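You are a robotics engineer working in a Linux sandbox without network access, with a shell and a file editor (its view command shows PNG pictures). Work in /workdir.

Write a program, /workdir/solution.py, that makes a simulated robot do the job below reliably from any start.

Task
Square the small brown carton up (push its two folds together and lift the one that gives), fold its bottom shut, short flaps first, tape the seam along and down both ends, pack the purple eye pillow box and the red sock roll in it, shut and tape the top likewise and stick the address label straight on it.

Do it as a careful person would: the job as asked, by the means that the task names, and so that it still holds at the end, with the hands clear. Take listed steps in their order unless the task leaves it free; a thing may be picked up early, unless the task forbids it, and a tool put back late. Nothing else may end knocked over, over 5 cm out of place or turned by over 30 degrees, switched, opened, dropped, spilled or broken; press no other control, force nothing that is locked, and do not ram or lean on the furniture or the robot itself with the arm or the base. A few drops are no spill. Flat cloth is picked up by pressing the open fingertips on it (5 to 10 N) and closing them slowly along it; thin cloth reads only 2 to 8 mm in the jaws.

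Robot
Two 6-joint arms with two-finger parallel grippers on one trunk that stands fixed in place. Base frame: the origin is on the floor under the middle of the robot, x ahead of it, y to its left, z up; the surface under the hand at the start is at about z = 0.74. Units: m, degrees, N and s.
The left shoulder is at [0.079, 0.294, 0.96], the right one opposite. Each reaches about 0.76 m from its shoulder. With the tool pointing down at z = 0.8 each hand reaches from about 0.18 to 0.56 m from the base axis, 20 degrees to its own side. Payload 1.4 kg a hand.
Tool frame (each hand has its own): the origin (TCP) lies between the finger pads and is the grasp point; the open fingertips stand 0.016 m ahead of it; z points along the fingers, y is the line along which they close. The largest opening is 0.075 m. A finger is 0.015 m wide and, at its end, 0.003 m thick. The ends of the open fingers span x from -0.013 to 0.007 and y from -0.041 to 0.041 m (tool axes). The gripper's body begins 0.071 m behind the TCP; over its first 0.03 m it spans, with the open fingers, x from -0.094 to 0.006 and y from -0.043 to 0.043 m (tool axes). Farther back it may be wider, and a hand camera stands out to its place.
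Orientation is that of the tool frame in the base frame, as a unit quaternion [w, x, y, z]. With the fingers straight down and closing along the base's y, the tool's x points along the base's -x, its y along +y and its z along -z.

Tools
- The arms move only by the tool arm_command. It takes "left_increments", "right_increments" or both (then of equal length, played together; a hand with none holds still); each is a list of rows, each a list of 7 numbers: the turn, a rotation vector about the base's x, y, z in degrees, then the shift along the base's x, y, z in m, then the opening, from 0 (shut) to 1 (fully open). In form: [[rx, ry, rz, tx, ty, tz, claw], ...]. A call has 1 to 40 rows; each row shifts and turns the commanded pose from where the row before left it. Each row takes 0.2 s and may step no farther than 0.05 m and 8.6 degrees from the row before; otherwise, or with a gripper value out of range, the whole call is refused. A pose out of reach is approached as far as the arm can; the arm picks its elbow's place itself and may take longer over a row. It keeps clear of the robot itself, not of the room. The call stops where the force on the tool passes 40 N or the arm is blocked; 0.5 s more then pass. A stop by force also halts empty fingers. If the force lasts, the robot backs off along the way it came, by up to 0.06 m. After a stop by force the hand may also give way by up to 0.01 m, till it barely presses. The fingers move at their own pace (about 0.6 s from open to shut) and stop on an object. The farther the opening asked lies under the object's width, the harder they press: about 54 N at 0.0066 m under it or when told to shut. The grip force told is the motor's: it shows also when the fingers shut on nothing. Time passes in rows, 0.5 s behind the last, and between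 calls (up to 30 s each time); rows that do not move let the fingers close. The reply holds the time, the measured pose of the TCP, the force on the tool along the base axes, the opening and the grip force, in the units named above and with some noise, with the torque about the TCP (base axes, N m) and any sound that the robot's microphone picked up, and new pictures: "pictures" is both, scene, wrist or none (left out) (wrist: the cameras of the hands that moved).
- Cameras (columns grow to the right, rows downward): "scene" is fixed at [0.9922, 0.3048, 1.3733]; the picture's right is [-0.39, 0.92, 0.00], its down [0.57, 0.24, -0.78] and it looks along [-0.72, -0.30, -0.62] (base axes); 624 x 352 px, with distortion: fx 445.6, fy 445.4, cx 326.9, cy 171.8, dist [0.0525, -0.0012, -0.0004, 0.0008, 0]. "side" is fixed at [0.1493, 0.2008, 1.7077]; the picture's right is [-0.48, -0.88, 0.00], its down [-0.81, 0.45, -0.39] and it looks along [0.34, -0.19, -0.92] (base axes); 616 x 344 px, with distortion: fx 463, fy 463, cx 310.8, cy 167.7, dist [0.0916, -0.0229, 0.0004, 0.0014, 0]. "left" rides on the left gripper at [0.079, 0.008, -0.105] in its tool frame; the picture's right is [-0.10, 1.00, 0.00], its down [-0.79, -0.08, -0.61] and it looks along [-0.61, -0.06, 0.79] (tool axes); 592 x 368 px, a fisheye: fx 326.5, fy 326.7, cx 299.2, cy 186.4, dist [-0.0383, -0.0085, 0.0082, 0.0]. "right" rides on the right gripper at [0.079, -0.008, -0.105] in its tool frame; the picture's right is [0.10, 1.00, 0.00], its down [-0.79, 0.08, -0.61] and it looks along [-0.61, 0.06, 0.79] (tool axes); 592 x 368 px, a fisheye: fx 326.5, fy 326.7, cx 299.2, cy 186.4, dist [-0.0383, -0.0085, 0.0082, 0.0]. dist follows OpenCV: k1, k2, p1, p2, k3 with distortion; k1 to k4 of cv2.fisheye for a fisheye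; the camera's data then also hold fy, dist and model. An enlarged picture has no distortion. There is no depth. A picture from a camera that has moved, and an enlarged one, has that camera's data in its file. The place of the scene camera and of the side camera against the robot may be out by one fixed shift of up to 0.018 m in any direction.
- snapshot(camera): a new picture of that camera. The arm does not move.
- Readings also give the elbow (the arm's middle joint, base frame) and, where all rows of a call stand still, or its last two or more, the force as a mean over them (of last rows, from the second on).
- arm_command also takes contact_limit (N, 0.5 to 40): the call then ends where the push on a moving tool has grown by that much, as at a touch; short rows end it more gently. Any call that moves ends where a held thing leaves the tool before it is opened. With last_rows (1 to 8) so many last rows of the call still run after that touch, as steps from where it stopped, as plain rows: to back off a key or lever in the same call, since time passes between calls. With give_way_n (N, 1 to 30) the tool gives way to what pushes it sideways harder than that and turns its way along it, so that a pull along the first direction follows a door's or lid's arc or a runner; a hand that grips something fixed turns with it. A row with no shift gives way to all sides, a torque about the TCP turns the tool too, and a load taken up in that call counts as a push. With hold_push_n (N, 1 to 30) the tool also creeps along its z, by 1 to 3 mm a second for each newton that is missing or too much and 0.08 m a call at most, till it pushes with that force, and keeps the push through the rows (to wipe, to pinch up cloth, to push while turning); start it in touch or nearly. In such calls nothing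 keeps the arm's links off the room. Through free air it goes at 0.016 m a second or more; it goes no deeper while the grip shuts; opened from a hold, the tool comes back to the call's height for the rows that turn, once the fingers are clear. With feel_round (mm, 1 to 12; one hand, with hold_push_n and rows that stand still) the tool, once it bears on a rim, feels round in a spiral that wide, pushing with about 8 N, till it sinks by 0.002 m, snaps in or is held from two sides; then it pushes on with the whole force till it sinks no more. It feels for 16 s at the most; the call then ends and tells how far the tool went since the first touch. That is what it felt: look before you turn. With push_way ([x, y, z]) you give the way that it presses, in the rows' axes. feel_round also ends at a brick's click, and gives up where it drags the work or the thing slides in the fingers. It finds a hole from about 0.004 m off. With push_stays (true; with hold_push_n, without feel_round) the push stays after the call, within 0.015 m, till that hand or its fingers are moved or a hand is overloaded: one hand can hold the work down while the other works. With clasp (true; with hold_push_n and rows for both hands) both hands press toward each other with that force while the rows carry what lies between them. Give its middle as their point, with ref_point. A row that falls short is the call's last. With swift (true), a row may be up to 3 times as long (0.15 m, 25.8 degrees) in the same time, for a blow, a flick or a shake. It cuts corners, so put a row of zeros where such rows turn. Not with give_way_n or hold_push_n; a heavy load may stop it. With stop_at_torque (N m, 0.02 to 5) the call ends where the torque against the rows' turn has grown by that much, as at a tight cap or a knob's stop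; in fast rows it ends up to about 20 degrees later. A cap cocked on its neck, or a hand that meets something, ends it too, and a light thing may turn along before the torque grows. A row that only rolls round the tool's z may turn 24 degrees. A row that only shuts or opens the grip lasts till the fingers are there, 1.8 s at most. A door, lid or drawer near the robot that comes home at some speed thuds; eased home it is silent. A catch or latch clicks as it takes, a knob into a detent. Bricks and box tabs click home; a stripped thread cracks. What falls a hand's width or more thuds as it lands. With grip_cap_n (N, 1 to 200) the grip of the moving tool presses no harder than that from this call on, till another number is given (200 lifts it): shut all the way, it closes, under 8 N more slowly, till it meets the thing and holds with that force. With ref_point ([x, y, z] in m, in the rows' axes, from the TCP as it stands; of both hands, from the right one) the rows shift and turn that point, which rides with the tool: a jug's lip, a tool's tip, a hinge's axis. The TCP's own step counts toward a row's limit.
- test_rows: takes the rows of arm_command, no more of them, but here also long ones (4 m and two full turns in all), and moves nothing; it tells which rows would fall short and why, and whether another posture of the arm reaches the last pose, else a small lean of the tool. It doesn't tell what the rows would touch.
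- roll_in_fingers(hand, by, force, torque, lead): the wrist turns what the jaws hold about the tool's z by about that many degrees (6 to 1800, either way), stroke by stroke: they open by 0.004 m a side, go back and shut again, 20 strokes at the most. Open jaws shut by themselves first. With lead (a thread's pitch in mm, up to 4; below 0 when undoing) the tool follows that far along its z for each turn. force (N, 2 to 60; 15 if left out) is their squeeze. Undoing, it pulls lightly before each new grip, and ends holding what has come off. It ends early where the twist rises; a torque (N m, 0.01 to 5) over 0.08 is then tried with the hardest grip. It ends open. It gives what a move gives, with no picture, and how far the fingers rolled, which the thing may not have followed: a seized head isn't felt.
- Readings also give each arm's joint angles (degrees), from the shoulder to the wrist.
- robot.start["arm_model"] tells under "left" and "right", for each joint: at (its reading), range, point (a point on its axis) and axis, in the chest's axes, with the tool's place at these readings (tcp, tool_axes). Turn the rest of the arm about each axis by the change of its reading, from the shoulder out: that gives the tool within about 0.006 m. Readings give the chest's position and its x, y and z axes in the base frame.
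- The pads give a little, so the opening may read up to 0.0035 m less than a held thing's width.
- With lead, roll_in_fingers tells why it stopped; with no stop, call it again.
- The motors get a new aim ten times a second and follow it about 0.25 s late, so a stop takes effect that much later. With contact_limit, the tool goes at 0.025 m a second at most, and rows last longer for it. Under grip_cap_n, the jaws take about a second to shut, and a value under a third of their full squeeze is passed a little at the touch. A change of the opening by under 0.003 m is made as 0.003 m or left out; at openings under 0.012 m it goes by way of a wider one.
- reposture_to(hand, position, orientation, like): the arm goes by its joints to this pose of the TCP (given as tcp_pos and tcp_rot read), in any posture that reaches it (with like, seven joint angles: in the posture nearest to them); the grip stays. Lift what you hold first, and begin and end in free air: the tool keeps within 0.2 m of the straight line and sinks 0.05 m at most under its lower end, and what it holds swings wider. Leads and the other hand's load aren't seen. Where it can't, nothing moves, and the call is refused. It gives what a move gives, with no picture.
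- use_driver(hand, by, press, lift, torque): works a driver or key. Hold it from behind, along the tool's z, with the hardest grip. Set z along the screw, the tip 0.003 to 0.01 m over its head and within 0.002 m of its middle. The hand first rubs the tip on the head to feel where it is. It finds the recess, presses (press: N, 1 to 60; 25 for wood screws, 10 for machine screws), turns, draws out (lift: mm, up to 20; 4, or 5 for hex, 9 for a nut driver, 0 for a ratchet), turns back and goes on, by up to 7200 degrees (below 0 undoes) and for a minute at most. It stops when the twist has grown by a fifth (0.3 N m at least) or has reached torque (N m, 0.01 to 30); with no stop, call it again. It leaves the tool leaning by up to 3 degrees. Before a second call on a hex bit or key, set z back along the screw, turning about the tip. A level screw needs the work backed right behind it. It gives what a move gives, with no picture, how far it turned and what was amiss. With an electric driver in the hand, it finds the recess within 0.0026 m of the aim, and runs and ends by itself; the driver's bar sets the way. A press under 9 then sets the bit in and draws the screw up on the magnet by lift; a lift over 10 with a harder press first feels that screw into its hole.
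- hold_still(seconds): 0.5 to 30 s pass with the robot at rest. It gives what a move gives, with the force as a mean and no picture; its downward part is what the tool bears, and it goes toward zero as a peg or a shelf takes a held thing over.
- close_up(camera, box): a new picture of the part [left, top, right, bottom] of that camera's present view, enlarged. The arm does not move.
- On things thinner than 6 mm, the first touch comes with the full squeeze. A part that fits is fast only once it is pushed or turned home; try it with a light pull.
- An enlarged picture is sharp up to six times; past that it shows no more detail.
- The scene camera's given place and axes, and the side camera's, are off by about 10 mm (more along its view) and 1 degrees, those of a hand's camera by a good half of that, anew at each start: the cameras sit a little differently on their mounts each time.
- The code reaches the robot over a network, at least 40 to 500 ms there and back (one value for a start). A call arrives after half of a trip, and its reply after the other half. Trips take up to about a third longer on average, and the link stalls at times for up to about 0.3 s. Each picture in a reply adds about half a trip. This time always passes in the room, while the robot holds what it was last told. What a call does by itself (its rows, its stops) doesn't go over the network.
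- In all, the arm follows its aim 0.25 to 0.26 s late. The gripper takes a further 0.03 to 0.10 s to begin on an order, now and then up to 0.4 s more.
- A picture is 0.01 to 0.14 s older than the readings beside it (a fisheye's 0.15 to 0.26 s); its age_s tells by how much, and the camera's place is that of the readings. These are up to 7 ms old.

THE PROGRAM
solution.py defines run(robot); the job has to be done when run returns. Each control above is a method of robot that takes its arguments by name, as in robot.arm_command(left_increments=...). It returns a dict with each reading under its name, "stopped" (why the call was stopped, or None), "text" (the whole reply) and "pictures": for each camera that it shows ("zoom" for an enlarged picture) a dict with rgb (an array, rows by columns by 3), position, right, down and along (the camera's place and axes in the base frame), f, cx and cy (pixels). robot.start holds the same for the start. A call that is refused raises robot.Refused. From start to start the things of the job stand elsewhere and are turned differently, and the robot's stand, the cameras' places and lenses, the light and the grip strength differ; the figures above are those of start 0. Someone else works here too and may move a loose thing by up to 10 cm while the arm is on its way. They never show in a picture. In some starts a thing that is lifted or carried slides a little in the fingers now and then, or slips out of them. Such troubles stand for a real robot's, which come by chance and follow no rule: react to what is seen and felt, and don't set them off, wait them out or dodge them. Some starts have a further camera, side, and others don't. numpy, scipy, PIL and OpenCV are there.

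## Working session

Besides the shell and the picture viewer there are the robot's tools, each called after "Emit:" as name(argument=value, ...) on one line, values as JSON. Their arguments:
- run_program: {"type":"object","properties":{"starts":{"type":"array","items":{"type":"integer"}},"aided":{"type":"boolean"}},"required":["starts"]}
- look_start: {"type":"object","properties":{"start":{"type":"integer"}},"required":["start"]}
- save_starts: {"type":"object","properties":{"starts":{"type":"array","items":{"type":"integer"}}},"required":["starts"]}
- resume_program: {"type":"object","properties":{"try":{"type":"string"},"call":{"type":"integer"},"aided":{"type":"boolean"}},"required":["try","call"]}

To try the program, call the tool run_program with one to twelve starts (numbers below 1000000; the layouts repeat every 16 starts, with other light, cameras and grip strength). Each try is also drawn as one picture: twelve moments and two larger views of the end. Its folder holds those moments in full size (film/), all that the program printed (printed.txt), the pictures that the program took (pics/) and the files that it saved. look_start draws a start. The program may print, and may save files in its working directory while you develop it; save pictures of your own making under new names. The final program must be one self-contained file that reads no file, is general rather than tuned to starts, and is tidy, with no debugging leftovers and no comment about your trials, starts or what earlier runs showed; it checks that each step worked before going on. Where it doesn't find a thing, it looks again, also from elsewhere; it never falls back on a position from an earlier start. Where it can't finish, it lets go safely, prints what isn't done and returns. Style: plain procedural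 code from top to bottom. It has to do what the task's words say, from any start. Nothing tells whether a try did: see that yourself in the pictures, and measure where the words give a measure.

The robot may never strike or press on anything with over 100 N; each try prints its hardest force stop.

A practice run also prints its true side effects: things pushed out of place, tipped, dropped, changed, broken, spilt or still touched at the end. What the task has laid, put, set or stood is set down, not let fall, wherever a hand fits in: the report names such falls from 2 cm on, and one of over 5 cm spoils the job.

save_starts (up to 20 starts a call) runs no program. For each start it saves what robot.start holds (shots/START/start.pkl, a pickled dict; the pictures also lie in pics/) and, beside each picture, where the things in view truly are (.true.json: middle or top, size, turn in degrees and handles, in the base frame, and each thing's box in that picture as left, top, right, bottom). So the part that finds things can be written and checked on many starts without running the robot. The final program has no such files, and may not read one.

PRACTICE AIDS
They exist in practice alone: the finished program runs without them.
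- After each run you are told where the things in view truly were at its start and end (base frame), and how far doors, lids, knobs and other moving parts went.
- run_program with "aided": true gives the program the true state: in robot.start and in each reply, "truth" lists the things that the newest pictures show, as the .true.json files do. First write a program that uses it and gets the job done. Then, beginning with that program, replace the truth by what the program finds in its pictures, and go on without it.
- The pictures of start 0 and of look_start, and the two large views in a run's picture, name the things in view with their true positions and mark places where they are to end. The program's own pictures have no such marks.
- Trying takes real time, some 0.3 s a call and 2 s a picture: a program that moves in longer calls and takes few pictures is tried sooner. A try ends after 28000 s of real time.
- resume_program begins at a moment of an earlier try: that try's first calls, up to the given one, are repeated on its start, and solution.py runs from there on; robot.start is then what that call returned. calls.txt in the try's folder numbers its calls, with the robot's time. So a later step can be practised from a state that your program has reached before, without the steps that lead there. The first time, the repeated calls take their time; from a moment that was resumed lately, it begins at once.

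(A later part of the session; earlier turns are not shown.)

Emit:
run_program(starts=[192,193,194,195,196,197,198,199,200,201,204,207])

```text
start 192: the program ran to its end; ended at 1194 s after 781 calls; force stops 0; side effects: none; picture: runs/131_start192/film.png
truly, at the start (base frame, m): small brown carton middle [0.44, 0.015, 0.742], turned -90.0 degrees; purple eye pillow box middle [0.338, 0.28, 0.758], turned -84.0 degrees; small brown carton inside top [0.395, 0.015, 0.818], turned -90.0 degrees; red sock roll middle [0.37, -0.32, 0.76], turned -86.0 degrees; address label middle [0.52, 0.305, 0.815], turned -90.0 degrees; small brown carton back bottom flap middle [0.351, -0.135, 0.751], turned to 0.0 degrees (shut 90.0, open 0.0); small brown carton back wall middle [0.44, -0.135, 0.751], turned to 178.0 degrees (shut 90.0, open 0.0); small brown carton front bottom flap middle [0.351, 0.015, 0.742], turned to 0.0 degrees (shut 90.0, open 0.0); small brown carton left bottom flap middle [0.355, 0.05, 0.748], turned to 0.0 degrees (shut 90.0, open 0.0); small brown carton left wall middle [0.44, 0.05, 0.748], turned to 2.0 degrees (shut 90.0, open 0.0); label feeder middle [0.546, 0.305, 0.777], turned -90.0 degrees; small brown carton back top flap middle [0.529, -0.135, 0.751], turned to 0.0 degrees (shut 90.0, open 0.0); small brown carton left top flap middle [0.525, 0.05, 0.748], turned to 0.0 degrees (shut 90.0, open 0.0); small brown carton front top flap middle [0.529, 0.015, 0.742], turned to 0.0 degrees (shut 90.0, open 0.0); red tape gun middle [0.458, -0.448, 0.769], turned 5.0 degrees; carton leaflet middle [0.724, 0.02, 0.873], turned -90.0 degrees
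truly, at the end (base frame, m): small brown carton middle [0.476, -0.077, 0.792], turned -47.0 degrees; purple eye pillow box middle [0.417, -0.173, 0.765], turned -135.0 degrees; small brown carton inside top [0.419, -0.129, 0.748], turned -47.0 degrees; red sock roll middle [0.472, -0.135, 0.767], turned -137.0 degrees; address label middle [0.395, -0.148, 0.845], turned -136.0 degrees; small brown carton back wall middle [0.367, -0.186, 0.792], turned to 92.6 degrees (shut 90.0, open 0.0); small brown carton back top flap middle [0.396, -0.16, 0.843], turned to 90.3 degrees (shut 90.0, open 0.0); red tape gun middle [0.458, -0.447, 0.769], turned 6.0 degrees; small brown carton right top flap middle [0.47, -0.187, 0.839], turned to 90.0 degrees (shut 90.0, open 0.0); small brown carton right wall middle [0.497, -0.214, 0.792], turned to 87.4 degrees (shut 90.0, open 0.0); small brown carton back bottom flap middle [0.396, -0.16, 0.742], turned to 90.0 degrees (shut 90.0, open 0.0); small brown carton left top flap middle [0.373, -0.076, 0.839], turned to 90.0 degrees (shut 90.0, open 0.0); label feeder middle [0.546, 0.305, 0.777], turned -90.0 degrees; small brown carton front top flap middle [0.448, -0.103, 0.843], turned to 90.2 degrees (shut 90.0, open 0.0); small brown carton left wall middle [0.346, -0.049, 0.792], turned to 87.4 degrees (shut 90.0, open 0.0); small brown carton left bottom flap middle [0.373, -0.076, 0.745], turned to 89.7 degrees (shut 90.0, open 0.0)
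truly, parts that move: small brown carton back bottom flap turns from 90 (shut) to 0 (open) degrees: 0 at the start, -1.1 to 90.3 on the way, 90 at the end; small brown carton back wall turns from 90 (shut) to 0 (open) degrees: 178 at the start, 45 to 178 on the way, 92.6 at the end; small brown carton front bottom flap turns from 90 (shut) to 0 (open) degrees: 0 at the start, 0 to 90.3 on the way, 90 at the end; small brown carton left bottom flap turns from 90 (shut) to 0 (open) degrees: 0 at the start, 0 to 153 on the way, 89.7 at the end; small brown carton left wall turns from 90 (shut) to 0 (open) degrees: 2 at the start, 2 to 135 on the way, 87.4 at the end; small brown carton back top flap turns from 90 (shut) to 0 (open) degrees: 0 at the start, -1 to 90.3 on the way, 90.3 at the end; small brown carton left top flap turns from 90 (shut) to 0 (open) degrees: 0 at the start, 0 to 151.3 on the way, 90 at the end; small brown carton front top flap turns from 90 (shut) to 0 (open) degrees: 0 at the start, -2.5 to 90.3 on the way, 90.2 at the end

start 193: the program ran to its end; ended at 1256 s after 804 calls; force stops 0; side effects: none; picture: runs/131_start193/film.png
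truly, at the start (base frame, m): purple eye pillow box middle [0.428, 0.217, 0.758], turned 174.0 degrees; small brown carton inside top [0.434, 0.002, 0.818], turned -100.0 degrees; red sock roll middle [0.425, -0.303, 0.76], turned -84.0 degrees; address label middle [0.576, 0.331, 0.815], turned -94.0 degrees; small brown carton back bottom flap middle [0.364, -0.138, 0.751], turned to 0.0 degrees (shut 90.0, open 0.0); small brown carton right bottom flap middle [0.362, -0.173, 0.744], turned to -0.0 degrees (shut 90.0, open 0.0); small brown carton back wall middle [0.452, -0.154, 0.751], turned to 178.0 degrees (shut 90.0, open 0.0); small brown carton front bottom flap middle [0.391, 0.01, 0.742], turned to 0.0 degrees (shut 90.0, open 0.0); small brown carton left bottom flap middle [0.401, 0.043, 0.748], turned to 0.0 degrees (shut 90.0, open 0.0); small brown carton left wall middle [0.484, 0.028, 0.748], turned to 2.0 degrees (shut 90.0, open 0.0); small brown carton back top flap middle [0.539, -0.169, 0.751], turned to 0.0 degrees (shut 90.0, open 0.0); small brown carton right top flap middle [0.529, -0.203, 0.744], turned to -0.0 degrees (shut 90.0, open 0.0); small brown carton front top flap middle [0.566, -0.022, 0.742], turned to 0.0 degrees (shut 90.0, open 0.0); small brown carton left top flap middle [0.568, 0.013, 0.748], turned to 0.0 degrees (shut 90.0, open 0.0); label feeder middle [0.602, 0.329, 0.777], turned -94.0 degrees
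truly, at the end (base frame, m): small brown carton middle [0.463, -0.076, 0.792], turned -46.0 degrees; purple eye pillow box middle [0.405, -0.175, 0.765], turned 46.0 degrees; small brown carton inside top [0.408, -0.129, 0.748], turned -46.0 degrees; red sock roll middle [0.455, -0.131, 0.767], turned -129.0 degrees; address label middle [0.384, -0.153, 0.845], turned -135.0 degrees; small brown carton back wall middle [0.357, -0.187, 0.792], turned to 92.5 degrees (shut 90.0, open 0.0); small brown carton back top flap middle [0.384, -0.161, 0.843], turned to 90.2 degrees (shut 90.0, open 0.0); small brown carton right top flap middle [0.46, -0.186, 0.839], turned to 89.9 degrees (shut 90.0, open 0.0); small brown carton right wall middle [0.487, -0.213, 0.792], turned to 87.5 degrees (shut 90.0, open 0.0); small brown carton back bottom flap middle [0.384, -0.161, 0.742], turned to 90.0 degrees (shut 90.0, open 0.0); small brown carton left top flap middle [0.36, -0.077, 0.839], turned to 89.9 degrees (shut 90.0, open 0.0); small brown carton front top flap middle [0.436, -0.103, 0.843], turned to 90.2 degrees (shut 90.0, open 0.0); small brown carton left wall middle [0.333, -0.051, 0.792], turned to 87.5 degrees (shut 90.0, open 0.0); small brown carton left bottom flap middle [0.36, -0.077, 0.745], turned to 89.7 degrees (shut 90.0, open 0.0); small brown carton front bottom flap middle [0.436, -0.103, 0.742], turned to 90.0 degrees (shut 90.0, open 0.0); label feeder middle [0.602, 0.329, 0.777], turned -94.0 degrees
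truly, parts that move: small brown carton back bottom flap turns from 90 (shut) to 0 (open) degrees: 0 at the start, -0.8 to 90.3 on the way, 90 at the end; small brown carton right bottom flap turns from 90 (shut) to 0 (open) degrees: -0 at the start, -0 to 153.2 on the way, 89.7 at the end; small brown carton back wall turns from 90 (shut) to 0 (open) degrees: 178 at the start, 45 to 178 on the way, 92.5 at the end; small brown carton front bottom flap turns from 90 (shut) to 0 (open) degrees: 0 at the start, -2.5 to 90.4 on the way, 90 at the end; small brown carton left bottom flap turns from 90 (shut) to 0 (open) degrees: 0 at the start, 0 to 154.2 on the way, 89.7 at the end; small brown carton left wall turns from 90 (shut) to 0 (open) degrees: 2 at the start, 2 to 135 on the way, 87.5 at the end; small brown carton back top flap turns from 90 (shut) to 0 (open) degrees: 0 at the start, -0.9 to 90.3 on the way, 90.2 at the end; small brown carton right top flap turns from 90 (shut) to 0 (open) degrees: -0 at the start, -0 to 126.5 on the way, 89.9 at the end

start 194: the program ran to its end; ended at 1306 s after 810 calls; force stops 0; side effects: none; picture: runs/131_start194/film.png
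truly, at the start (base frame, m): small brown carton middle [0.379, 0.129, 0.742], turned -89.0 degrees; purple eye pillow box middle [0.356, 0.341, 0.758], turned 92.0 degrees; small brown carton inside top [0.334, 0.128, 0.818], turned -89.0 degrees; red sock roll middle [0.371, -0.178, 0.76], turned -87.0 degrees; address label middle [0.5, 0.439, 0.815], turned -105.0 degrees; small brown carton left bottom flap middle [0.294, 0.163, 0.748], turned to 0.0 degrees (shut 90.0, open 0.0); small brown carton back bottom flap middle [0.292, -0.022, 0.751], turned to 0.0 degrees (shut 90.0, open 0.0); small brown carton left wall middle [0.379, 0.164, 0.748], turned to 2.0 degrees (shut 90.0, open 0.0); small brown carton front bottom flap middle [0.29, 0.128, 0.742], turned to 0.0 degrees (shut 90.0, open 0.0); small brown carton back wall middle [0.381, -0.021, 0.751], turned to 178.0 degrees (shut 90.0, open 0.0); small brown carton left top flap middle [0.464, 0.165, 0.748], turned to 0.0 degrees (shut 90.0, open 0.0); small brown carton front top flap middle [0.468, 0.13, 0.742], turned to 0.0 degrees (shut 90.0, open 0.0); small brown carton back top flap middle [0.469, -0.02, 0.751], turned to 0.0 degrees (shut 90.0, open 0.0); small brown carton right top flap middle [0.466, -0.055, 0.744], turned to -0.0 degrees (shut 90.0, open 0.0); label feeder middle [0.525, 0.432, 0.777], turned -105.0 degrees
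truly, at the end (base frame, m): small brown carton middle [0.468, -0.085, 0.792], turned -47.0 degrees; purple eye pillow box middle [0.412, -0.187, 0.765], turned 45.0 degrees; red sock roll middle [0.464, -0.145, 0.767], turned -132.0 degrees; address label middle [0.395, -0.163, 0.845], turned -137.0 degrees; small brown carton back wall middle [0.36, -0.194, 0.792], turned to 92.5 degrees (shut 90.0, open 0.0); small brown carton back top flap middle [0.388, -0.168, 0.843], turned to 90.2 degrees (shut 90.0, open 0.0); small brown carton right top flap middle [0.463, -0.195, 0.839], turned to 89.9 degrees (shut 90.0, open 0.0); label feeder middle [0.525, 0.432, 0.777], turned -105.0 degrees; small brown carton right wall middle [0.49, -0.221, 0.792], turned to 87.5 degrees (shut 90.0, open 0.0); small brown carton back bottom flap middle [0.388, -0.168, 0.742], turned to 90.0 degrees (shut 90.0, open 0.0); small brown carton left top flap middle [0.365, -0.085, 0.839], turned to 89.9 degrees (shut 90.0, open 0.0); small brown carton front top flap middle [0.44, -0.111, 0.843], turned to 90.2 degrees (shut 90.0, open 0.0); small brown carton left wall middle [0.338, -0.058, 0.792], turned to 87.5 degrees (shut 90.0, open 0.0); small brown carton left bottom flap middle [0.365, -0.085, 0.745], turned to 89.7 degrees (shut 90.0, open 0.0); red tape gun middle [0.565, -0.307, 0.769], turned 5.0 degrees; small brown carton front bottom flap middle [0.44, -0.111, 0.742], turned to 90.0 degrees (shut 90.0, open 0.0)
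truly, parts that move: small brown carton left bottom flap turns from 90 (shut) to 0 (open) degrees: 0 at the start, 0 to 154.4 on the way, 89.7 at the end; small brown carton back bottom flap turns from 90 (shut) to 0 (open) degrees: 0 at the start, -1.4 to 90.3 on the way, 90 at the end; small brown carton left wall turns from 90 (shut) to 0 (open) degrees: 2 at the start, 2 to 135 on the way, 87.5 at the end; small brown carton front bottom flap turns from 90 (shut) to 0 (open) degrees: 0 at the start, 0 to 90.4 on the way, 90 at the end; small brown carton back wall turns from 90 (shut) to 0 (open) degrees: 178 at the start, 45 to 178 on the way, 92.5 at the end; small brown carton left top flap turns from 90 (shut) to 0 (open) degrees: 0 at the start, 0 to 151.5 on the way, 89.9 at the end; small brown carton front top flap turns from 90 (shut) to 0 (open) degrees: 0 at the start, -1 to 90.3 on the way, 90.2 at the end; small brown carton back top flap turns from 90 (shut) to 0 (open) degrees: 0 at the start, -1.1 to 90.3 on the way, 90.2 at the end

start 195: the program ran to its end; ended at 1208 s after 819 calls; force stops 0; side effects: none; picture: runs/131_start195/film.png
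truly, at the start (base frame, m): purple eye pillow box middle [0.367, 0.347, 0.758], turned -47.0 degrees; small brown carton inside top [0.387, 0.155, 0.818], turned -114.0 degrees; red sock roll middle [0.464, -0.202, 0.76], turned -94.0 degrees; address label middle [0.542, 0.448, 0.815], turned -113.0 degrees; small brown carton back bottom flap middle [0.285, 0.036, 0.751], turned to 0.0 degrees (shut 90.0, open 0.0); small brown carton back wall middle [0.367, 0.0, 0.751], turned to 178.0 degrees (shut 90.0, open 0.0); small brown carton back top flap middle [0.448, -0.036, 0.751], turned to 0.0 degrees (shut 90.0, open 0.0); small brown carton left bottom flap middle [0.364, 0.203, 0.748], turned to 0.0 degrees (shut 90.0, open 0.0); small brown carton front bottom flap middle [0.346, 0.173, 0.742], turned to 0.0 degrees (shut 90.0, open 0.0); small brown carton left wall middle [0.442, 0.169, 0.748], turned to 2.0 degrees (shut 90.0, open 0.0); small brown carton front top flap middle [0.509, 0.101, 0.742], turned to 0.0 degrees (shut 90.0, open 0.0); small brown carton left top flap middle [0.519, 0.134, 0.748], turned to 0.0 degrees (shut 90.0, open 0.0); label feeder middle [0.566, 0.438, 0.777], turned -113.0 degrees
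truly, at the end (base frame, m): small brown carton middle [0.483, -0.085, 0.792], turned -50.0 degrees; purple eye pillow box middle [0.421, -0.179, 0.765], turned -135.0 degrees; red sock roll middle [0.476, -0.137, 0.767], turned -138.0 degrees; address label middle [0.399, -0.164, 0.845], turned -140.0 degrees; small brown carton back wall middle [0.369, -0.188, 0.792], turned to 92.6 degrees (shut 90.0, open 0.0); small brown carton back top flap middle [0.399, -0.164, 0.843], turned to 90.2 degrees (shut 90.0, open 0.0); small brown carton right top flap middle [0.472, -0.194, 0.839], turned to 89.9 degrees (shut 90.0, open 0.0); red tape gun middle [0.488, -0.372, 0.769], turned 4.0 degrees; small brown carton right wall middle [0.498, -0.223, 0.792], turned to 87.4 degrees (shut 90.0, open 0.0); small brown carton back bottom flap middle [0.399, -0.164, 0.742], turned to 90.0 degrees (shut 90.0, open 0.0); small brown carton left top flap middle [0.381, -0.079, 0.839], turned to 89.9 degrees (shut 90.0, open 0.0); label feeder middle [0.566, 0.438, 0.777], turned -113.0 degrees; small brown carton front top flap middle [0.454, -0.109, 0.843], turned to 90.2 degrees (shut 90.0, open 0.0); small brown carton left wall middle [0.355, -0.051, 0.792], turned to 87.4 degrees (shut 90.0, open 0.0); small brown carton left bottom flap middle [0.381, -0.079, 0.745], turned to 89.7 degrees (shut 90.0, open 0.0); small brown carton front bottom flap middle [0.454, -0.109, 0.742], turned to 90.0 degrees (shut 90.0, open 0.0)
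truly, parts that move: small brown carton back bottom flap turns from 90 (shut) to 0 (open) degrees: 0 at the start, -0.9 to 90.3 on the way, 90 at the end; small brown carton back wall turns from 90 (shut) to 0 (open) degrees: 178 at the start, 45 to 178 on the way, 92.6 at the end; small brown carton back top flap turns from 90 (shut) to 0 (open) degrees: 0 at the start, -1.3 to 90.3 on the way, 90.2 at the end; small brown carton left bottom flap turns from 90 (shut) to 0 (open) degrees: 0 at the start, 0 to 155.8 on the way, 89.7 at the end; small brown carton front bottom flap turns from 90 (shut) to 0 (open) degrees: 0 at the start, -0.7 to 90.3 on the way, 90 at the end; small brown carton left wall turns from 90 (shut) to 0 (open) degrees: 2 at the start, 2 to 135 on the way, 87.4 at the end; small brown carton front top flap turns from 90 (shut) to 0 (open) degrees: 0 at the start, 0 to 90.3 on the way, 90.2 at the end; small brown carton left top flap turns from 90 (shut) to 0 (open) degrees: 0 at the start, 0 to 150.4 on the way, 89.9 at the end

start 196: the program ran to its end; ended at 1431 s after 785 calls; force stops 0; side effects: none; picture: runs/131_start196/film.png
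truly, at the start (base frame, m): small brown carton middle [0.44, 0.015, 0.742], turned -90.0 degrees; purple eye pillow box middle [0.398, 0.298, 0.758], turned -106.0 degrees; small brown carton inside top [0.395, 0.015, 0.818], turned -90.0 degrees; red sock roll middle [0.37, -0.32, 0.76], turned -86.0 degrees; address label middle [0.52, 0.305, 0.815], turned -90.0 degrees; small brown carton back bottom flap middle [0.351, -0.135, 0.751], turned to 0.0 degrees (shut 90.0, open 0.0); small brown carton front bottom flap middle [0.351, 0.015, 0.742], turned to 0.0 degrees (shut 90.0, open 0.0); small brown carton back wall middle [0.44, -0.135, 0.751], turned to 178.0 degrees (shut 90.0, open 0.0); small brown carton left bottom flap middle [0.355, 0.05, 0.748], turned to 0.0 degrees (shut 90.0, open 0.0); small brown carton left wall middle [0.44, 0.05, 0.748], turned to 2.0 degrees (shut 90.0, open 0.0); small brown carton back top flap middle [0.529, -0.135, 0.751], turned to 0.0 degrees (shut 90.0, open 0.0); small brown carton front top flap middle [0.529, 0.015, 0.742], turned to 0.0 degrees (shut 90.0, open 0.0); small brown carton left top flap middle [0.525, 0.05, 0.748], turned to 0.0 degrees (shut 90.0, open 0.0); label feeder middle [0.546, 0.305, 0.777], turned -90.0 degrees; carton leaflet middle [0.724, 0.02, 0.873], turned -90.0 degrees; red tape gun middle [0.459, -0.448, 0.769], turned 5.0 degrees
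truly, at the end (base frame, m): small brown carton middle [0.467, -0.077, 0.792], turned -47.0 degrees; purple eye pillow box middle [0.408, -0.179, 0.765], turned -137.0 degrees; red sock roll middle [0.46, -0.137, 0.767], turned -132.0 degrees; address label middle [0.388, -0.153, 0.845], turned -137.0 degrees; small brown carton back wall middle [0.359, -0.186, 0.792], turned to 92.6 degrees (shut 90.0, open 0.0); small brown carton back top flap middle [0.387, -0.16, 0.843], turned to 90.2 degrees (shut 90.0, open 0.0); red tape gun middle [0.457, -0.445, 0.769], turned 4.0 degrees; small brown carton right top flap middle [0.462, -0.187, 0.839], turned to 89.9 degrees (shut 90.0, open 0.0); small brown carton right wall middle [0.489, -0.214, 0.792], turned to 87.4 degrees (shut 90.0, open 0.0); small brown carton back bottom flap middle [0.387, -0.16, 0.742], turned to 90.0 degrees (shut 90.0, open 0.0); small brown carton left top flap middle [0.364, -0.077, 0.839], turned to 89.9 degrees (shut 90.0, open 0.0); small brown carton front top flap middle [0.439, -0.103, 0.843], turned to 90.2 degrees (shut 90.0, open 0.0); label feeder middle [0.546, 0.305, 0.777], turned -90.0 degrees; small brown carton left wall middle [0.337, -0.05, 0.792], turned to 87.4 degrees (shut 90.0, open 0.0); small brown carton left bottom flap middle [0.364, -0.077, 0.745], turned to 89.7 degrees (shut 90.0, open 0.0); small brown carton front bottom flap middle [0.439, -0.103, 0.742], turned to 90.0 degrees (shut 90.0, open 0.0)
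truly, parts that move: small brown carton back bottom flap turns from 90 (shut) to 0 (open) degrees: 0 at the start, -1.4 to 90.4 on the way, 90 at the end; small brown carton front bottom flap turns from 90 (shut) to 0 (open) degrees: 0 at the start, -1.9 to 90.3 on the way, 90 at the end; small brown carton back wall turns from 90 (shut) to 0 (open) degrees: 178 at the start, 45 to 178 on the way, 92.6 at the end; small brown carton left bottom flap turns from 90 (shut) to 0 (open) degrees: 0 at the start, 0 to 154.4 on the way, 89.7 at the end; small brown carton left wall turns from 90 (shut) to 0 (open) degrees: 2 at the start, 2 to 135 on the way, 87.4 at the end; small brown carton back top flap turns from 90 (shut) to 0 (open) degrees: 0 at the start, -1 to 90.3 on the way, 90.2 at the end; small brown carton front top flap turns from 90 (shut) to 0 (open) degrees: 0 at the start, -2.7 to 90.3 on the way, 90.2 at the end; small brown carton left top flap turns from 90 (shut) to 0 (open) degrees: 0 at the start, 0 to 150.5 on the way, 89.9 at the end

start 197: the program ran to its end; ended at 1331 s after 814 calls; force stops 0; side effects: none; picture: runs/131_start197/film.png
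truly, at the start (base frame, m): purple eye pillow box middle [0.43, 0.283, 0.758], turned -180.0 degrees; small brown carton inside top [0.442, 0.085, 0.818], turned -99.0 degrees; red sock roll middle [0.439, -0.249, 0.76], turned -108.0 degrees; address label middle [0.526, 0.343, 0.815], turned -80.0 degrees; small brown carton back bottom flap middle [0.375, -0.057, 0.751], turned to 0.0 degrees (shut 90.0, open 0.0); small brown carton left bottom flap middle [0.407, 0.126, 0.748], turned to 0.0 degrees (shut 90.0, open 0.0); small brown carton front bottom flap middle [0.398, 0.091, 0.742], turned to 0.0 degrees (shut 90.0, open 0.0); small brown carton left wall middle [0.491, 0.112, 0.748], turned to 2.0 degrees (shut 90.0, open 0.0); small brown carton back wall middle [0.463, -0.07, 0.751], turned to 178.0 degrees (shut 90.0, open 0.0); small brown carton right wall middle [0.458, -0.105, 0.744], turned to 2.0 degrees (shut 90.0, open 0.0); label feeder middle [0.552, 0.348, 0.777], turned -80.0 degrees; small brown carton left top flap middle [0.575, 0.099, 0.748], turned to 0.0 degrees (shut 90.0, open 0.0); small brown carton back top flap middle [0.551, -0.084, 0.751], turned to 0.0 degrees (shut 90.0, open 0.0); small brown carton front top flap middle [0.574, 0.064, 0.742], turned to 0.0 degrees (shut 90.0, open 0.0)
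truly, at the end (base frame, m): small brown carton middle [0.516, -0.081, 0.792], turned -48.0 degrees; purple eye pillow box middle [0.451, -0.182, 0.765], turned 39.0 degrees; red sock roll middle [0.507, -0.142, 0.767], turned -133.0 degrees; address label middle [0.436, -0.153, 0.846], turned -137.0 degrees; small brown carton back wall middle [0.406, -0.189, 0.792], turned to 92.6 degrees (shut 90.0, open 0.0); small brown carton back top flap middle [0.434, -0.163, 0.843], turned to 90.2 degrees (shut 90.0, open 0.0); label feeder middle [0.552, 0.348, 0.777], turned -80.0 degrees; small brown carton right top flap middle [0.509, -0.191, 0.839], turned to 89.9 degrees (shut 90.0, open 0.0); small brown carton back bottom flap middle [0.434, -0.163, 0.742], turned to 90.0 degrees (shut 90.0, open 0.0); small brown carton right wall middle [0.535, -0.218, 0.792], turned to 87.4 degrees (shut 90.0, open 0.0); small brown carton left top flap middle [0.413, -0.079, 0.839], turned to 89.9 degrees (shut 90.0, open 0.0); small brown carton front top flap middle [0.487, -0.107, 0.843], turned to 90.2 degrees (shut 90.0, open 0.0); small brown carton left wall middle [0.386, -0.052, 0.792], turned to 87.4 degrees (shut 90.0, open 0.0); small brown carton left bottom flap middle [0.413, -0.079, 0.745], turned to 89.7 degrees (shut 90.0, open 0.0); small brown carton front bottom flap middle [0.487, -0.107, 0.742], turned to 90.0 degrees (shut 90.0, open 0.0)
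truly, parts that move: small brown carton back bottom flap turns from 90 (shut) to 0 (open) degrees: 0 at the start, -1.9 to 90.3 on the way, 90 at the end; small brown carton left bottom flap turns from 90 (shut) to 0 (open) degrees: 0 at the start, 0 to 153.1 on the way, 89.7 at the end; small brown carton front bottom flap turns from 90 (shut) to 0 (open) degrees: 0 at the start, 0 to 90.3 on the way, 90 at the end; small brown carton left wall turns from 90 (shut) to 0 (open) degrees: 2 at the start, 2 to 135 on the way, 87.4 at the end; small brown carton back wall turns from 90 (shut) to 0 (open) degrees: 178 at the start, 45 to 178 on the way, 92.6 at the end; small brown carton right wall turns from 90 (shut) to 0 (open) degrees: 2 at the start, 2 to 135 on the way, 87.4 at the end; small brown carton left top flap turns from 90 (shut) to 0 (open) degrees: 0 at the start, 0 to 150.9 on the way, 89.9 at the end; small brown carton back top flap turns from 90 (shut) to 0 (open) degrees: 0 at the start, -1.5 to 90.3 on the way, 90.2 at the end

start 198: the program ran to its end; ended at 1381 s after 768 calls; force stops 0; side effects: none; picture: runs/131_start198/film.png
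truly, at the start (base frame, m): small brown carton middle [0.44, 0.065, 0.742], turned -90.0 degrees; purple eye pillow box middle [0.333, 0.355, 0.758], turned 143.0 degrees; small brown carton inside top [0.395, 0.065, 0.818], turned -90.0 degrees; red sock roll middle [0.353, -0.266, 0.76], turned -105.0 degrees; address label middle [0.52, 0.355, 0.815], turned -90.0 degrees; small brown carton back bottom flap middle [0.351, -0.085, 0.751], turned to 0.0 degrees (shut 90.0, open 0.0); small brown carton right bottom flap middle [0.355, -0.12, 0.744], turned to -0.0 degrees (shut 90.0, open 0.0); small brown carton front bottom flap middle [0.351, 0.065, 0.742], turned to 0.0 degrees (shut 90.0, open 0.0); small brown carton left bottom flap middle [0.355, 0.1, 0.748], turned to 0.0 degrees (shut 90.0, open 0.0); small brown carton back wall middle [0.44, -0.085, 0.751], turned to 178.0 degrees (shut 90.0, open 0.0); small brown carton right wall middle [0.44, -0.12, 0.744], turned to 2.0 degrees (shut 90.0, open 0.0); small brown carton left wall middle [0.44, 0.1, 0.748], turned to 2.0 degrees (shut 90.0, open 0.0); label feeder middle [0.546, 0.355, 0.777], turned -90.0 degrees; small brown carton back top flap middle [0.529, -0.085, 0.751], turned to 0.0 degrees (shut 90.0, open 0.0); small brown carton right top flap middle [0.525, -0.12, 0.744], turned to -0.0 degrees (shut 90.0, open 0.0); small brown carton front top flap middle [0.529, 0.065, 0.742], turned to 0.0 degrees (shut 90.0, open 0.0)
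truly, at the end (base frame, m): small brown carton middle [0.477, -0.091, 0.792], turned -51.0 degrees; purple eye pillow box middle [0.409, -0.183, 0.765], turned 37.0 degrees; red sock roll middle [0.47, -0.15, 0.767], turned -137.0 degrees; address label middle [0.39, -0.163, 0.845], turned -140.0 degrees; small brown carton back wall middle [0.362, -0.193, 0.792], turned to 92.5 degrees (shut 90.0, open 0.0); small brown carton back top flap middle [0.392, -0.169, 0.843], turned to 90.2 degrees (shut 90.0, open 0.0); red tape gun middle [0.456, -0.4, 0.769], turned 5.0 degrees; small brown carton right top flap middle [0.465, -0.2, 0.839], turned to 89.9 degrees (shut 90.0, open 0.0); small brown carton right wall middle [0.49, -0.229, 0.792], turned to 87.5 degrees (shut 90.0, open 0.0); label feeder middle [0.546, 0.355, 0.777], turned -90.0 degrees; small brown carton back bottom flap middle [0.392, -0.169, 0.742], turned to 90.0 degrees (shut 90.0, open 0.0); small brown carton left top flap middle [0.374, -0.084, 0.838], turned to 91.9 degrees (shut 90.0, open 0.0); small brown carton front top flap middle [0.447, -0.115, 0.843], turned to 90.2 degrees (shut 90.0, open 0.0); small brown carton left wall middle [0.349, -0.056, 0.792], turned to 87.5 degrees (shut 90.0, open 0.0); small brown carton left bottom flap middle [0.374, -0.084, 0.745], turned to 89.7 degrees (shut 90.0, open 0.0); small brown carton front bottom flap middle [0.447, -0.115, 0.742], turned to 90.0 degrees (shut 90.0, open 0.0)
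truly, parts that move: small brown carton back bottom flap turns from 90 (shut) to 0 (open) degrees: 0 at the start, 0 to 90.3 on the way, 90 at the end; small brown carton right bottom flap turns from 90 (shut) to 0 (open) degrees: -0 at the start, -0 to 153.3 on the way, 89.7 at the end; small brown carton front bottom flap turns from 90 (shut) to 0 (open) degrees: 0 at the start, 0 to 90.3 on the way, 90 at the end; small brown carton left bottom flap turns from 90 (shut) to 0 (open) degrees: 0 at the start, 0 to 150.2 on the way, 89.7 at the end; small brown carton back wall turns from 90 (shut) to 0 (open) degrees: 178 at the start, 45 to 178 on the way, 92.5 at the end; small brown carton right wall turns from 90 (shut) to 0 (open) degrees: 2 at the start, 2 to 135 on the way, 87.5 at the end; small brown carton left wall turns from 90 (shut) to 0 (open) degrees: 2 at the start, 2 to 135 on the way, 87.5 at the end; small brown carton back top flap turns from 90 (shut) to 0 (open) degrees: 0 at the start, -1.2 to 90.4 on the way, 90.2 at the end

start 199: the program ran to its end; ended at 1595 s after 862 calls; force stops 2, the hardest at 46 N; side effects: none; picture: runs/131_start199/film.png
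truly, at the start (base frame, m): purple eye pillow box middle [0.538, 0.474, 0.758], turned 68.0 degrees; small brown carton inside top [0.507, 0.189, 0.818], turned -109.0 degrees; red sock roll middle [0.504, -0.164, 0.76], turned -109.0 degrees; address label middle [0.683, 0.474, 0.815], turned -86.0 degrees; small brown carton right bottom flap middle [0.408, 0.028, 0.744], turned to -0.0 degrees (shut 90.0, open 0.0); small brown carton back bottom flap middle [0.416, 0.062, 0.751], turned to 0.0 degrees (shut 90.0, open 0.0); small brown carton left bottom flap middle [0.48, 0.236, 0.748], turned to 0.0 degrees (shut 90.0, open 0.0); small brown carton right wall middle [0.488, 0.0, 0.744], turned to 2.0 degrees (shut 90.0, open 0.0); small brown carton back wall middle [0.499, 0.033, 0.751], turned to 178.0 degrees (shut 90.0, open 0.0); small brown carton front bottom flap middle [0.465, 0.204, 0.742], turned to 0.0 degrees (shut 90.0, open 0.0); small brown carton left wall middle [0.56, 0.208, 0.748], turned to 2.0 degrees (shut 90.0, open 0.0); small brown carton right top flap middle [0.568, -0.028, 0.744], turned to -0.0 degrees (shut 90.0, open 0.0); small brown carton back top flap middle [0.583, 0.004, 0.751], turned to 0.0 degrees (shut 90.0, open 0.0); small brown carton left top flap middle [0.641, 0.18, 0.748], turned to 0.0 degrees (shut 90.0, open 0.0); small brown carton front top flap middle [0.633, 0.145, 0.742], turned to 0.0 degrees (shut 90.0, open 0.0)
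truly, at the end (base frame, m): small brown carton middle [0.516, -0.072, 0.792], turned -47.0 degrees; purple eye pillow box middle [0.456, -0.169, 0.765], turned 45.0 degrees; small brown carton inside top [0.46, -0.124, 0.748], turned -47.0 degrees; red sock roll middle [0.509, -0.127, 0.767], turned -136.0 degrees; address label middle [0.437, -0.144, 0.845], turned -135.0 degrees; small brown carton back wall middle [0.407, -0.181, 0.792], turned to 92.5 degrees (shut 90.0, open 0.0); small brown carton back top flap middle [0.436, -0.155, 0.843], turned to 90.2 degrees (shut 90.0, open 0.0); small brown carton right top flap middle [0.511, -0.182, 0.839], turned to 89.9 degrees (shut 90.0, open 0.0); small brown carton back bottom flap middle [0.436, -0.155, 0.742], turned to 90.0 degrees (shut 90.0, open 0.0); small brown carton left top flap middle [0.413, -0.071, 0.839], turned to 89.9 degrees (shut 90.0, open 0.0); small brown carton right wall middle [0.538, -0.209, 0.792], turned to 87.5 degrees (shut 90.0, open 0.0); small brown carton front top flap middle [0.488, -0.098, 0.843], turned to 90.2 degrees (shut 90.0, open 0.0); small brown carton left wall middle [0.386, -0.044, 0.792], turned to 87.5 degrees (shut 90.0, open 0.0); red tape gun middle [0.59, -0.334, 0.769], turned 6.0 degrees; small brown carton left bottom flap middle [0.413, -0.071, 0.745], turned to 89.7 degrees (shut 90.0, open 0.0); small brown carton front bottom flap middle [0.488, -0.098, 0.742], turned to 90.0 degrees (shut 90.0, open 0.0)
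truly, parts that move: small brown carton right bottom flap turns from 90 (shut) to 0 (open) degrees: -0 at the start, -0 to 152.9 on the way, 89.7 at the end; small brown carton back bottom flap turns from 90 (shut) to 0 (open) degrees: 0 at the start, -0.4 to 90.3 on the way, 90 at the end; small brown carton left bottom flap turns from 90 (shut) to 0 (open) degrees: 0 at the start, 0 to 150.6 on the way, 89.7 at the end; small brown carton right wall turns from 90 (shut) to 0 (open) degrees: 2 at the start, 2 to 135 on the way, 87.5 at the end; small brown carton back wall turns from 90 (shut) to 0 (open) degrees: 178 at the start, 45 to 178 on the way, 92.5 at the end; small brown carton front bottom flap turns from 90 (shut) to 0 (open) degrees: 0 at the start, 0 to 90.3 on the way, 90 at the end; small brown carton left wall turns from 90 (shut) to 0 (open) degrees: 2 at the start, 2 to 135 on the way, 87.5 at the end; small brown carton right top flap turns from 90 (shut) to 0 (open) degrees: -0 at the start, -0.2 to 126 on the way, 89.9 at the end

start 200: the program ran to its end; ended at 1461 s after 793 calls; force stops 0; side effects: none; picture: runs/131_start200/film.png
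truly, at the start (base frame, m): small brown carton middle [0.418, 0.062, 0.742], turned -82.0 degrees; purple eye pillow box middle [0.33, 0.273, 0.758], turned -22.0 degrees; small brown carton inside top [0.374, 0.056, 0.818], turned -82.0 degrees; red sock roll middle [0.334, -0.27, 0.76], turned 105.0 degrees; address label middle [0.482, 0.315, 0.815], turned -78.0 degrees; small brown carton back bottom flap middle [0.351, -0.099, 0.751], turned to 0.0 degrees (shut 90.0, open 0.0); small brown carton front bottom flap middle [0.33, 0.05, 0.742], turned to 0.0 degrees (shut 90.0, open 0.0); small brown carton back wall middle [0.439, -0.086, 0.751], turned to 178.0 degrees (shut 90.0, open 0.0); small brown carton left bottom flap middle [0.329, 0.085, 0.748], turned to 0.0 degrees (shut 90.0, open 0.0); small brown carton left wall middle [0.413, 0.097, 0.748], turned to 2.0 degrees (shut 90.0, open 0.0); small brown carton back top flap middle [0.527, -0.073, 0.751], turned to 0.0 degrees (shut 90.0, open 0.0); small brown carton front top flap middle [0.506, 0.075, 0.742], turned to 0.0 degrees (shut 90.0, open 0.0); small brown carton left top flap middle [0.497, 0.109, 0.748], turned to 0.0 degrees (shut 90.0, open 0.0); label feeder middle [0.508, 0.321, 0.777], turned -78.0 degrees
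truly, at the end (base frame, m): small brown carton middle [0.473, -0.077, 0.792], turned -45.0 degrees; small brown carton inside top [0.418, -0.13, 0.748], turned -45.0 degrees; red sock roll middle [0.466, -0.134, 0.767], turned 45.0 degrees; address label middle [0.404, -0.156, 0.845], turned -135.0 degrees; red tape gun middle [0.433, -0.421, 0.769], turned 8.0 degrees; small brown carton back wall middle [0.368, -0.189, 0.792], turned to 92.6 degrees (shut 90.0, open 0.0); small brown carton back top flap middle [0.395, -0.162, 0.843], turned to 90.2 degrees (shut 90.0, open 0.0); small brown carton right top flap middle [0.471, -0.186, 0.839], turned to 89.9 degrees (shut 90.0, open 0.0); label feeder middle [0.507, 0.321, 0.777], turned -78.0 degrees; small brown carton right wall middle [0.499, -0.212, 0.792], turned to 87.4 degrees (shut 90.0, open 0.0); small brown carton back bottom flap middle [0.395, -0.162, 0.742], turned to 90.0 degrees (shut 90.0, open 0.0); small brown carton left top flap middle [0.37, -0.079, 0.839], turned to 89.9 degrees (shut 90.0, open 0.0); small brown carton front top flap middle [0.446, -0.103, 0.843], turned to 90.2 degrees (shut 90.0, open 0.0); small brown carton left wall middle [0.342, -0.053, 0.792], turned to 87.4 degrees (shut 90.0, open 0.0); small brown carton left bottom flap middle [0.37, -0.079, 0.745], turned to 89.7 degrees (shut 90.0, open 0.0); small brown carton front bottom flap middle [0.446, -0.103, 0.742], turned to 90.0 degrees (shut 90.0, open 0.0)
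truly, parts that move: small brown carton back bottom flap turns from 90 (shut) to 0 (open) degrees: 0 at the start, -1.9 to 90.3 on the way, 90 at the end; small brown carton front bottom flap turns from 90 (shut) to 0 (open) degrees: 0 at the start, 0 to 90.3 on the way, 90 at the end; small brown carton back wall turns from 90 (shut) to 0 (open) degrees: 178 at the start, 45 to 178 on the way, 92.6 at the end; small brown carton left bottom flap turns from 90 (shut) to 0 (open) degrees: 0 at the start, 0 to 153.6 on the way, 89.7 at the end; small brown carton left wall turns from 90 (shut) to 0 (open) degrees: 2 at the start, 2 to 135 on the way, 87.4 at the end; small brown carton back top flap turns from 90 (shut) to 0 (open) degrees: 0 at the start, -1.3 to 90.3 on the way, 90.2 at the end; small brown carton front top flap turns from 90 (shut) to 0 (open) degrees: 0 at the start, -1 to 90.3 on the way, 90.2 at the end; small brown carton left top flap turns from 90 (shut) to 0 (open) degrees: 0 at the start, 0 to 150.2 on the way, 89.9 at the end

start 201: the program ran to its end; ended at 1343 s after 828 calls; force stops 0; side effects: none; picture: runs/131_start201/film.png
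truly, at the start (base frame, m): small brown carton middle [0.366, 0.178, 0.742], turned -90.0 degrees; purple eye pillow box middle [0.371, 0.389, 0.758], turned 14.0 degrees; small brown carton inside top [0.322, 0.178, 0.818], turned -90.0 degrees; red sock roll middle [0.389, -0.138, 0.76], turned -99.0 degrees; address label middle [0.502, 0.436, 0.815], turned -90.0 degrees; small brown carton back bottom flap middle [0.277, 0.028, 0.751], turned to 0.0 degrees (shut 90.0, open 0.0); small brown carton back wall middle [0.366, 0.028, 0.751], turned to 178.0 degrees (shut 90.0, open 0.0); small brown carton back top flap middle [0.454, 0.028, 0.751], turned to 0.0 degrees (shut 90.0, open 0.0); small brown carton left bottom flap middle [0.281, 0.213, 0.748], turned to 0.0 degrees (shut 90.0, open 0.0); small brown carton front bottom flap middle [0.277, 0.178, 0.742], turned to 0.0 degrees (shut 90.0, open 0.0); small brown carton left wall middle [0.366, 0.213, 0.748], turned to 2.0 degrees (shut 90.0, open 0.0); small brown carton left top flap middle [0.451, 0.213, 0.748], turned to 0.0 degrees (shut 90.0, open 0.0); small brown carton front top flap middle [0.455, 0.178, 0.742], turned to 0.0 degrees (shut 90.0, open 0.0); label feeder middle [0.528, 0.436, 0.777], turned -90.0 degrees; red tape gun middle [0.483, -0.312, 0.769], turned 26.0 degrees
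truly, at the end (base frame, m): small brown carton middle [0.491, 0.058, 0.792], turned -49.0 degrees; purple eye pillow box middle [0.428, -0.042, 0.765], turned 41.0 degrees; small brown carton inside top [0.433, 0.008, 0.748], turned -49.0 degrees; red sock roll middle [0.486, -0.002, 0.767], turned -134.0 degrees; address label middle [0.412, -0.018, 0.845], turned -139.0 degrees; red tape gun middle [0.478, -0.311, 0.769], turned 27.0 degrees; label feeder middle [0.528, 0.436, 0.777], turned -90.0 degrees; small brown carton left wall middle [0.362, 0.09, 0.792], turned to 87.4 degrees (shut 90.0, open 0.0); small brown carton left top flap middle [0.388, 0.062, 0.839], turned to 89.9 degrees (shut 90.0, open 0.0); small brown carton back wall middle [0.379, -0.047, 0.792], turned to 92.6 degrees (shut 90.0, open 0.0); small brown carton back top flap middle [0.408, -0.022, 0.843], turned to 90.2 degrees (shut 90.0, open 0.0); small brown carton right top flap middle [0.482, -0.052, 0.839], turned to 89.9 degrees (shut 90.0, open 0.0); small brown carton left bottom flap middle [0.388, 0.062, 0.745], turned to 89.7 degrees (shut 90.0, open 0.0); small brown carton front top flap middle [0.462, 0.033, 0.843], turned to 90.2 degrees (shut 90.0, open 0.0); small brown carton right wall middle [0.508, -0.079, 0.792], turned to 87.4 degrees (shut 90.0, open 0.0)
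truly, parts that move: small brown carton back bottom flap turns from 90 (shut) to 0 (open) degrees: 0 at the start, -1.5 to 90.3 on the way, 90 at the end; small brown carton back wall turns from 90 (shut) to 0 (open) degrees: 178 at the start, 45 to 178 on the way, 92.6 at the end; small brown carton back top flap turns from 90 (shut) to 0 (open) degrees: 0 at the start, -1.2 to 90.3 on the way, 90.2 at the end; small brown carton left bottom flap turns from 90 (shut) to 0 (open) degrees: 0 at the start, 0 to 153.6 on the way, 89.7 at the end; small brown carton front bottom flap turns from 90 (shut) to 0 (open) degrees: 0 at the start, -1.9 to 90.3 on the way, 90 at the end; small brown carton left wall turns from 90 (shut) to 0 (open) degrees: 2 at the start, 2 to 135 on the way, 87.4 at the end; small brown carton left top flap turns from 90 (shut) to 0 (open) degrees: 0 at the start, 0 to 148.8 on the way, 89.9 at the end; small brown carton front top flap turns from 90 (shut) to 0 (open) degrees: 0 at the start, -0.8 to 90.3 on the way, 90.2 at the end

start 204: the program ran to its end; ended at 1245 s after 788 calls; force stops 0; side effects: none; picture: runs/131_start204/film.png
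truly, at the start (base frame, m): small brown carton middle [0.474, 0.125, 0.742], turned -69.0 degrees; purple eye pillow box middle [0.522, 0.315, 0.758], turned 91.0 degrees; small brown carton inside top [0.432, 0.109, 0.818], turned -69.0 degrees; red sock roll middle [0.377, -0.159, 0.76], turned 64.0 degrees; address label middle [0.598, 0.485, 0.815], turned -102.0 degrees; small brown carton back bottom flap middle [0.444, -0.047, 0.751], turned to 0.0 degrees (shut 90.0, open 0.0); small brown carton front bottom flap middle [0.391, 0.094, 0.742], turned to 0.0 degrees (shut 90.0, open 0.0); small brown carton left bottom flap middle [0.382, 0.128, 0.748], turned to 0.0 degrees (shut 90.0, open 0.0); small brown carton back wall middle [0.527, -0.015, 0.751], turned to 178.0 degrees (shut 90.0, open 0.0); small brown carton right wall middle [0.539, -0.049, 0.744], turned to 2.0 degrees (shut 90.0, open 0.0); small brown carton left wall middle [0.462, 0.158, 0.748], turned to 2.0 degrees (shut 90.0, open 0.0); small brown carton back top flap middle [0.61, 0.016, 0.751], turned to 0.0 degrees (shut 90.0, open 0.0); red tape gun middle [0.503, -0.293, 0.769], turned 1.0 degrees; small brown carton right top flap middle [0.619, -0.018, 0.744], turned to -0.0 degrees (shut 90.0, open 0.0); small brown carton front top flap middle [0.557, 0.156, 0.742], turned to 0.0 degrees (shut 90.0, open 0.0); small brown carton left top flap middle [0.541, 0.188, 0.748], turned to 0.0 degrees (shut 90.0, open 0.0)
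truly, at the end (base frame, m): small brown carton middle [0.484, 0.065, 0.792], turned -49.0 degrees; purple eye pillow box middle [0.42, -0.031, 0.765], turned 43.0 degrees; small brown carton inside top [0.425, 0.014, 0.748], turned -49.0 degrees; red sock roll middle [0.474, 0.008, 0.767], turned -134.0 degrees; address label middle [0.397, -0.008, 0.845], turned -139.0 degrees; red tape gun middle [0.502, -0.293, 0.769], turned 0.0 degrees; small brown carton left wall middle [0.354, 0.097, 0.792], turned to 87.4 degrees (shut 90.0, open 0.0); small brown carton left top flap middle [0.381, 0.069, 0.839], turned to 89.9 degrees (shut 90.0, open 0.0); small brown carton back wall middle [0.372, -0.041, 0.792], turned to 92.6 degrees (shut 90.0, open 0.0); small brown carton back top flap middle [0.4, -0.016, 0.843], turned to 90.2 degrees (shut 90.0, open 0.0); small brown carton left bottom flap middle [0.381, 0.069, 0.745], turned to 89.7 degrees (shut 90.0, open 0.0); small brown carton right top flap middle [0.474, -0.045, 0.839], turned to 89.9 degrees (shut 90.0, open 0.0); small brown carton front top flap middle [0.455, 0.04, 0.843], turned to 90.2 degrees (shut 90.0, open 0.0); label feeder middle [0.623, 0.48, 0.777], turned -102.0 degrees; small brown carton right wall middle [0.501, -0.073, 0.792], turned to 87.4 degrees (shut 90.0, open 0.0)
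truly, parts that move: small brown carton back bottom flap turns from 90 (shut) to 0 (open) degrees: 0 at the start, -2 to 90.4 on the way, 90 at the end; small brown carton front bottom flap turns from 90 (shut) to 0 (open) degrees: 0 at the start, 0 to 90.4 on the way, 90 at the end; small brown carton left bottom flap turns from 90 (shut) to 0 (open) degrees: 0 at the start, 0 to 155.6 on the way, 89.7 at the end; small brown carton back wall turns from 90 (shut) to 0 (open) degrees: 178 at the start, 45 to 178 on the way, 92.6 at the end; small brown carton right wall turns from 90 (shut) to 0 (open) degrees: 2 at the start, 2 to 135 on the way, 87.4 at the end; small brown carton left wall turns from 90 (shut) to 0 (open) degrees: 2 at the start, 2 to 135 on the way, 87.4 at the end; small brown carton back top flap turns from 90 (shut) to 0 (open) degrees: 0 at the start, -1.4 to 90.3 on the way, 90.2 at the end; small brown carton right top flap turns from 90 (shut) to 0 (open) degrees: -0 at the start, -0 to 126.1 on the way, 89.9 at the end
Not done as asked: the label is on, but 9 degrees askew.

start 207: the program ran to its end; ended at 1182 s after 778 calls; force stops 0; side effects: none; picture: runs/131_start207/film.png
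truly, at the start (base frame, m): small brown carton middle [0.319, 0.038, 0.742], turned -80.0 degrees; purple eye pillow box middle [0.306, 0.277, 0.758], turned 47.0 degrees; small brown carton inside top [0.275, 0.03, 0.818], turned -80.0 degrees; red sock roll middle [0.427, -0.248, 0.76], turned -85.0 degrees; address label middle [0.463, 0.344, 0.815], turned -108.0 degrees; small brown carton back bottom flap middle [0.258, -0.126, 0.751], turned to 0.0 degrees (shut 90.0, open 0.0); small brown carton back wall middle [0.345, -0.11, 0.751], turned to 178.0 degrees (shut 90.0, open 0.0); small brown carton front bottom flap middle [0.231, 0.022, 0.742], turned to 0.0 degrees (shut 90.0, open 0.0); small brown carton left bottom flap middle [0.229, 0.057, 0.748], turned to 0.0 degrees (shut 90.0, open 0.0); small brown carton left top flap middle [0.396, 0.088, 0.748], turned to 0.0 degrees (shut 90.0, open 0.0); small brown carton left wall middle [0.312, 0.072, 0.748], turned to 2.0 degrees (shut 90.0, open 0.0); small brown carton back top flap middle [0.433, -0.094, 0.751], turned to 0.0 degrees (shut 90.0, open 0.0); small brown carton front top flap middle [0.406, 0.054, 0.742], turned to 0.0 degrees (shut 90.0, open 0.0); label feeder middle [0.488, 0.336, 0.777], turned -108.0 degrees; carton leaflet middle [0.662, -0.049, 0.873], turned -90.0 degrees
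truly, at the end (base frame, m): small brown carton middle [0.481, -0.075, 0.792], turned -47.0 degrees; purple eye pillow box middle [0.425, -0.177, 0.765], turned 44.0 degrees; address label middle [0.407, -0.151, 0.845], turned -136.0 degrees; small brown carton back wall middle [0.373, -0.185, 0.792], turned to 92.6 degrees (shut 90.0, open 0.0); small brown carton back top flap middle [0.401, -0.159, 0.843], turned to 90.3 degrees (shut 90.0, open 0.0); red tape gun middle [0.463, -0.428, 0.769], turned 12.0 degrees; label feeder middle [0.488, 0.336, 0.777], turned -108.0 degrees; small brown carton right top flap middle [0.476, -0.185, 0.839], turned to 90.0 degrees (shut 90.0, open 0.0); small brown carton right wall middle [0.504, -0.212, 0.792], turned to 87.4 degrees (shut 90.0, open 0.0); small brown carton back bottom flap middle [0.401, -0.159, 0.742], turned to 90.0 degrees (shut 90.0, open 0.0); small brown carton left top flap middle [0.378, -0.075, 0.839], turned to 90.0 degrees (shut 90.0, open 0.0); small brown carton front top flap middle [0.453, -0.102, 0.843], turned to 90.2 degrees (shut 90.0, open 0.0); small brown carton left wall middle [0.35, -0.049, 0.792], turned to 87.4 degrees (shut 90.0, open 0.0); small brown carton left bottom flap middle [0.378, -0.075, 0.745], turned to 89.7 degrees (shut 90.0, open 0.0); small brown carton front bottom flap middle [0.453, -0.102, 0.742], turned to 90.0 degrees (shut 90.0, open 0.0)
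truly, parts that move: small brown carton back bottom flap turns from 90 (shut) to 0 (open) degrees: 0 at the start, -6.8 to 90.3 on the way, 90 at the end; small brown carton back wall turns from 90 (shut) to 0 (open) degrees: 178 at the start, 45 to 178 on the way, 92.6 at the end; small brown carton front bottom flap turns from 90 (shut) to 0 (open) degrees: 0 at the start, -6.8 to 90.4 on the way, 90 at the end; small brown carton left bottom flap turns from 90 (shut) to 0 (open) degrees: 0 at the start, 0 to 155 on the way, 89.7 at the end; small brown carton left top flap turns from 90 (shut) to 0 (open) degrees: 0 at the start, 0 to 151.3 on the way, 90 at the end; small brown carton left wall turns from 90 (shut) to 0 (open) degrees: 2 at the start, 2 to 135 on the way, 87.4 at the end; small brown carton back top flap turns from 90 (shut) to 0 (open) degrees: 0 at the start, -1.5 to 90.3 on the way, 90.3 at the end; small brown carton front top flap turns from 90 (shut) to 0 (open) degrees: 0 at the start, -0.9 to 90.3 on the way, 90.2 at the end
```

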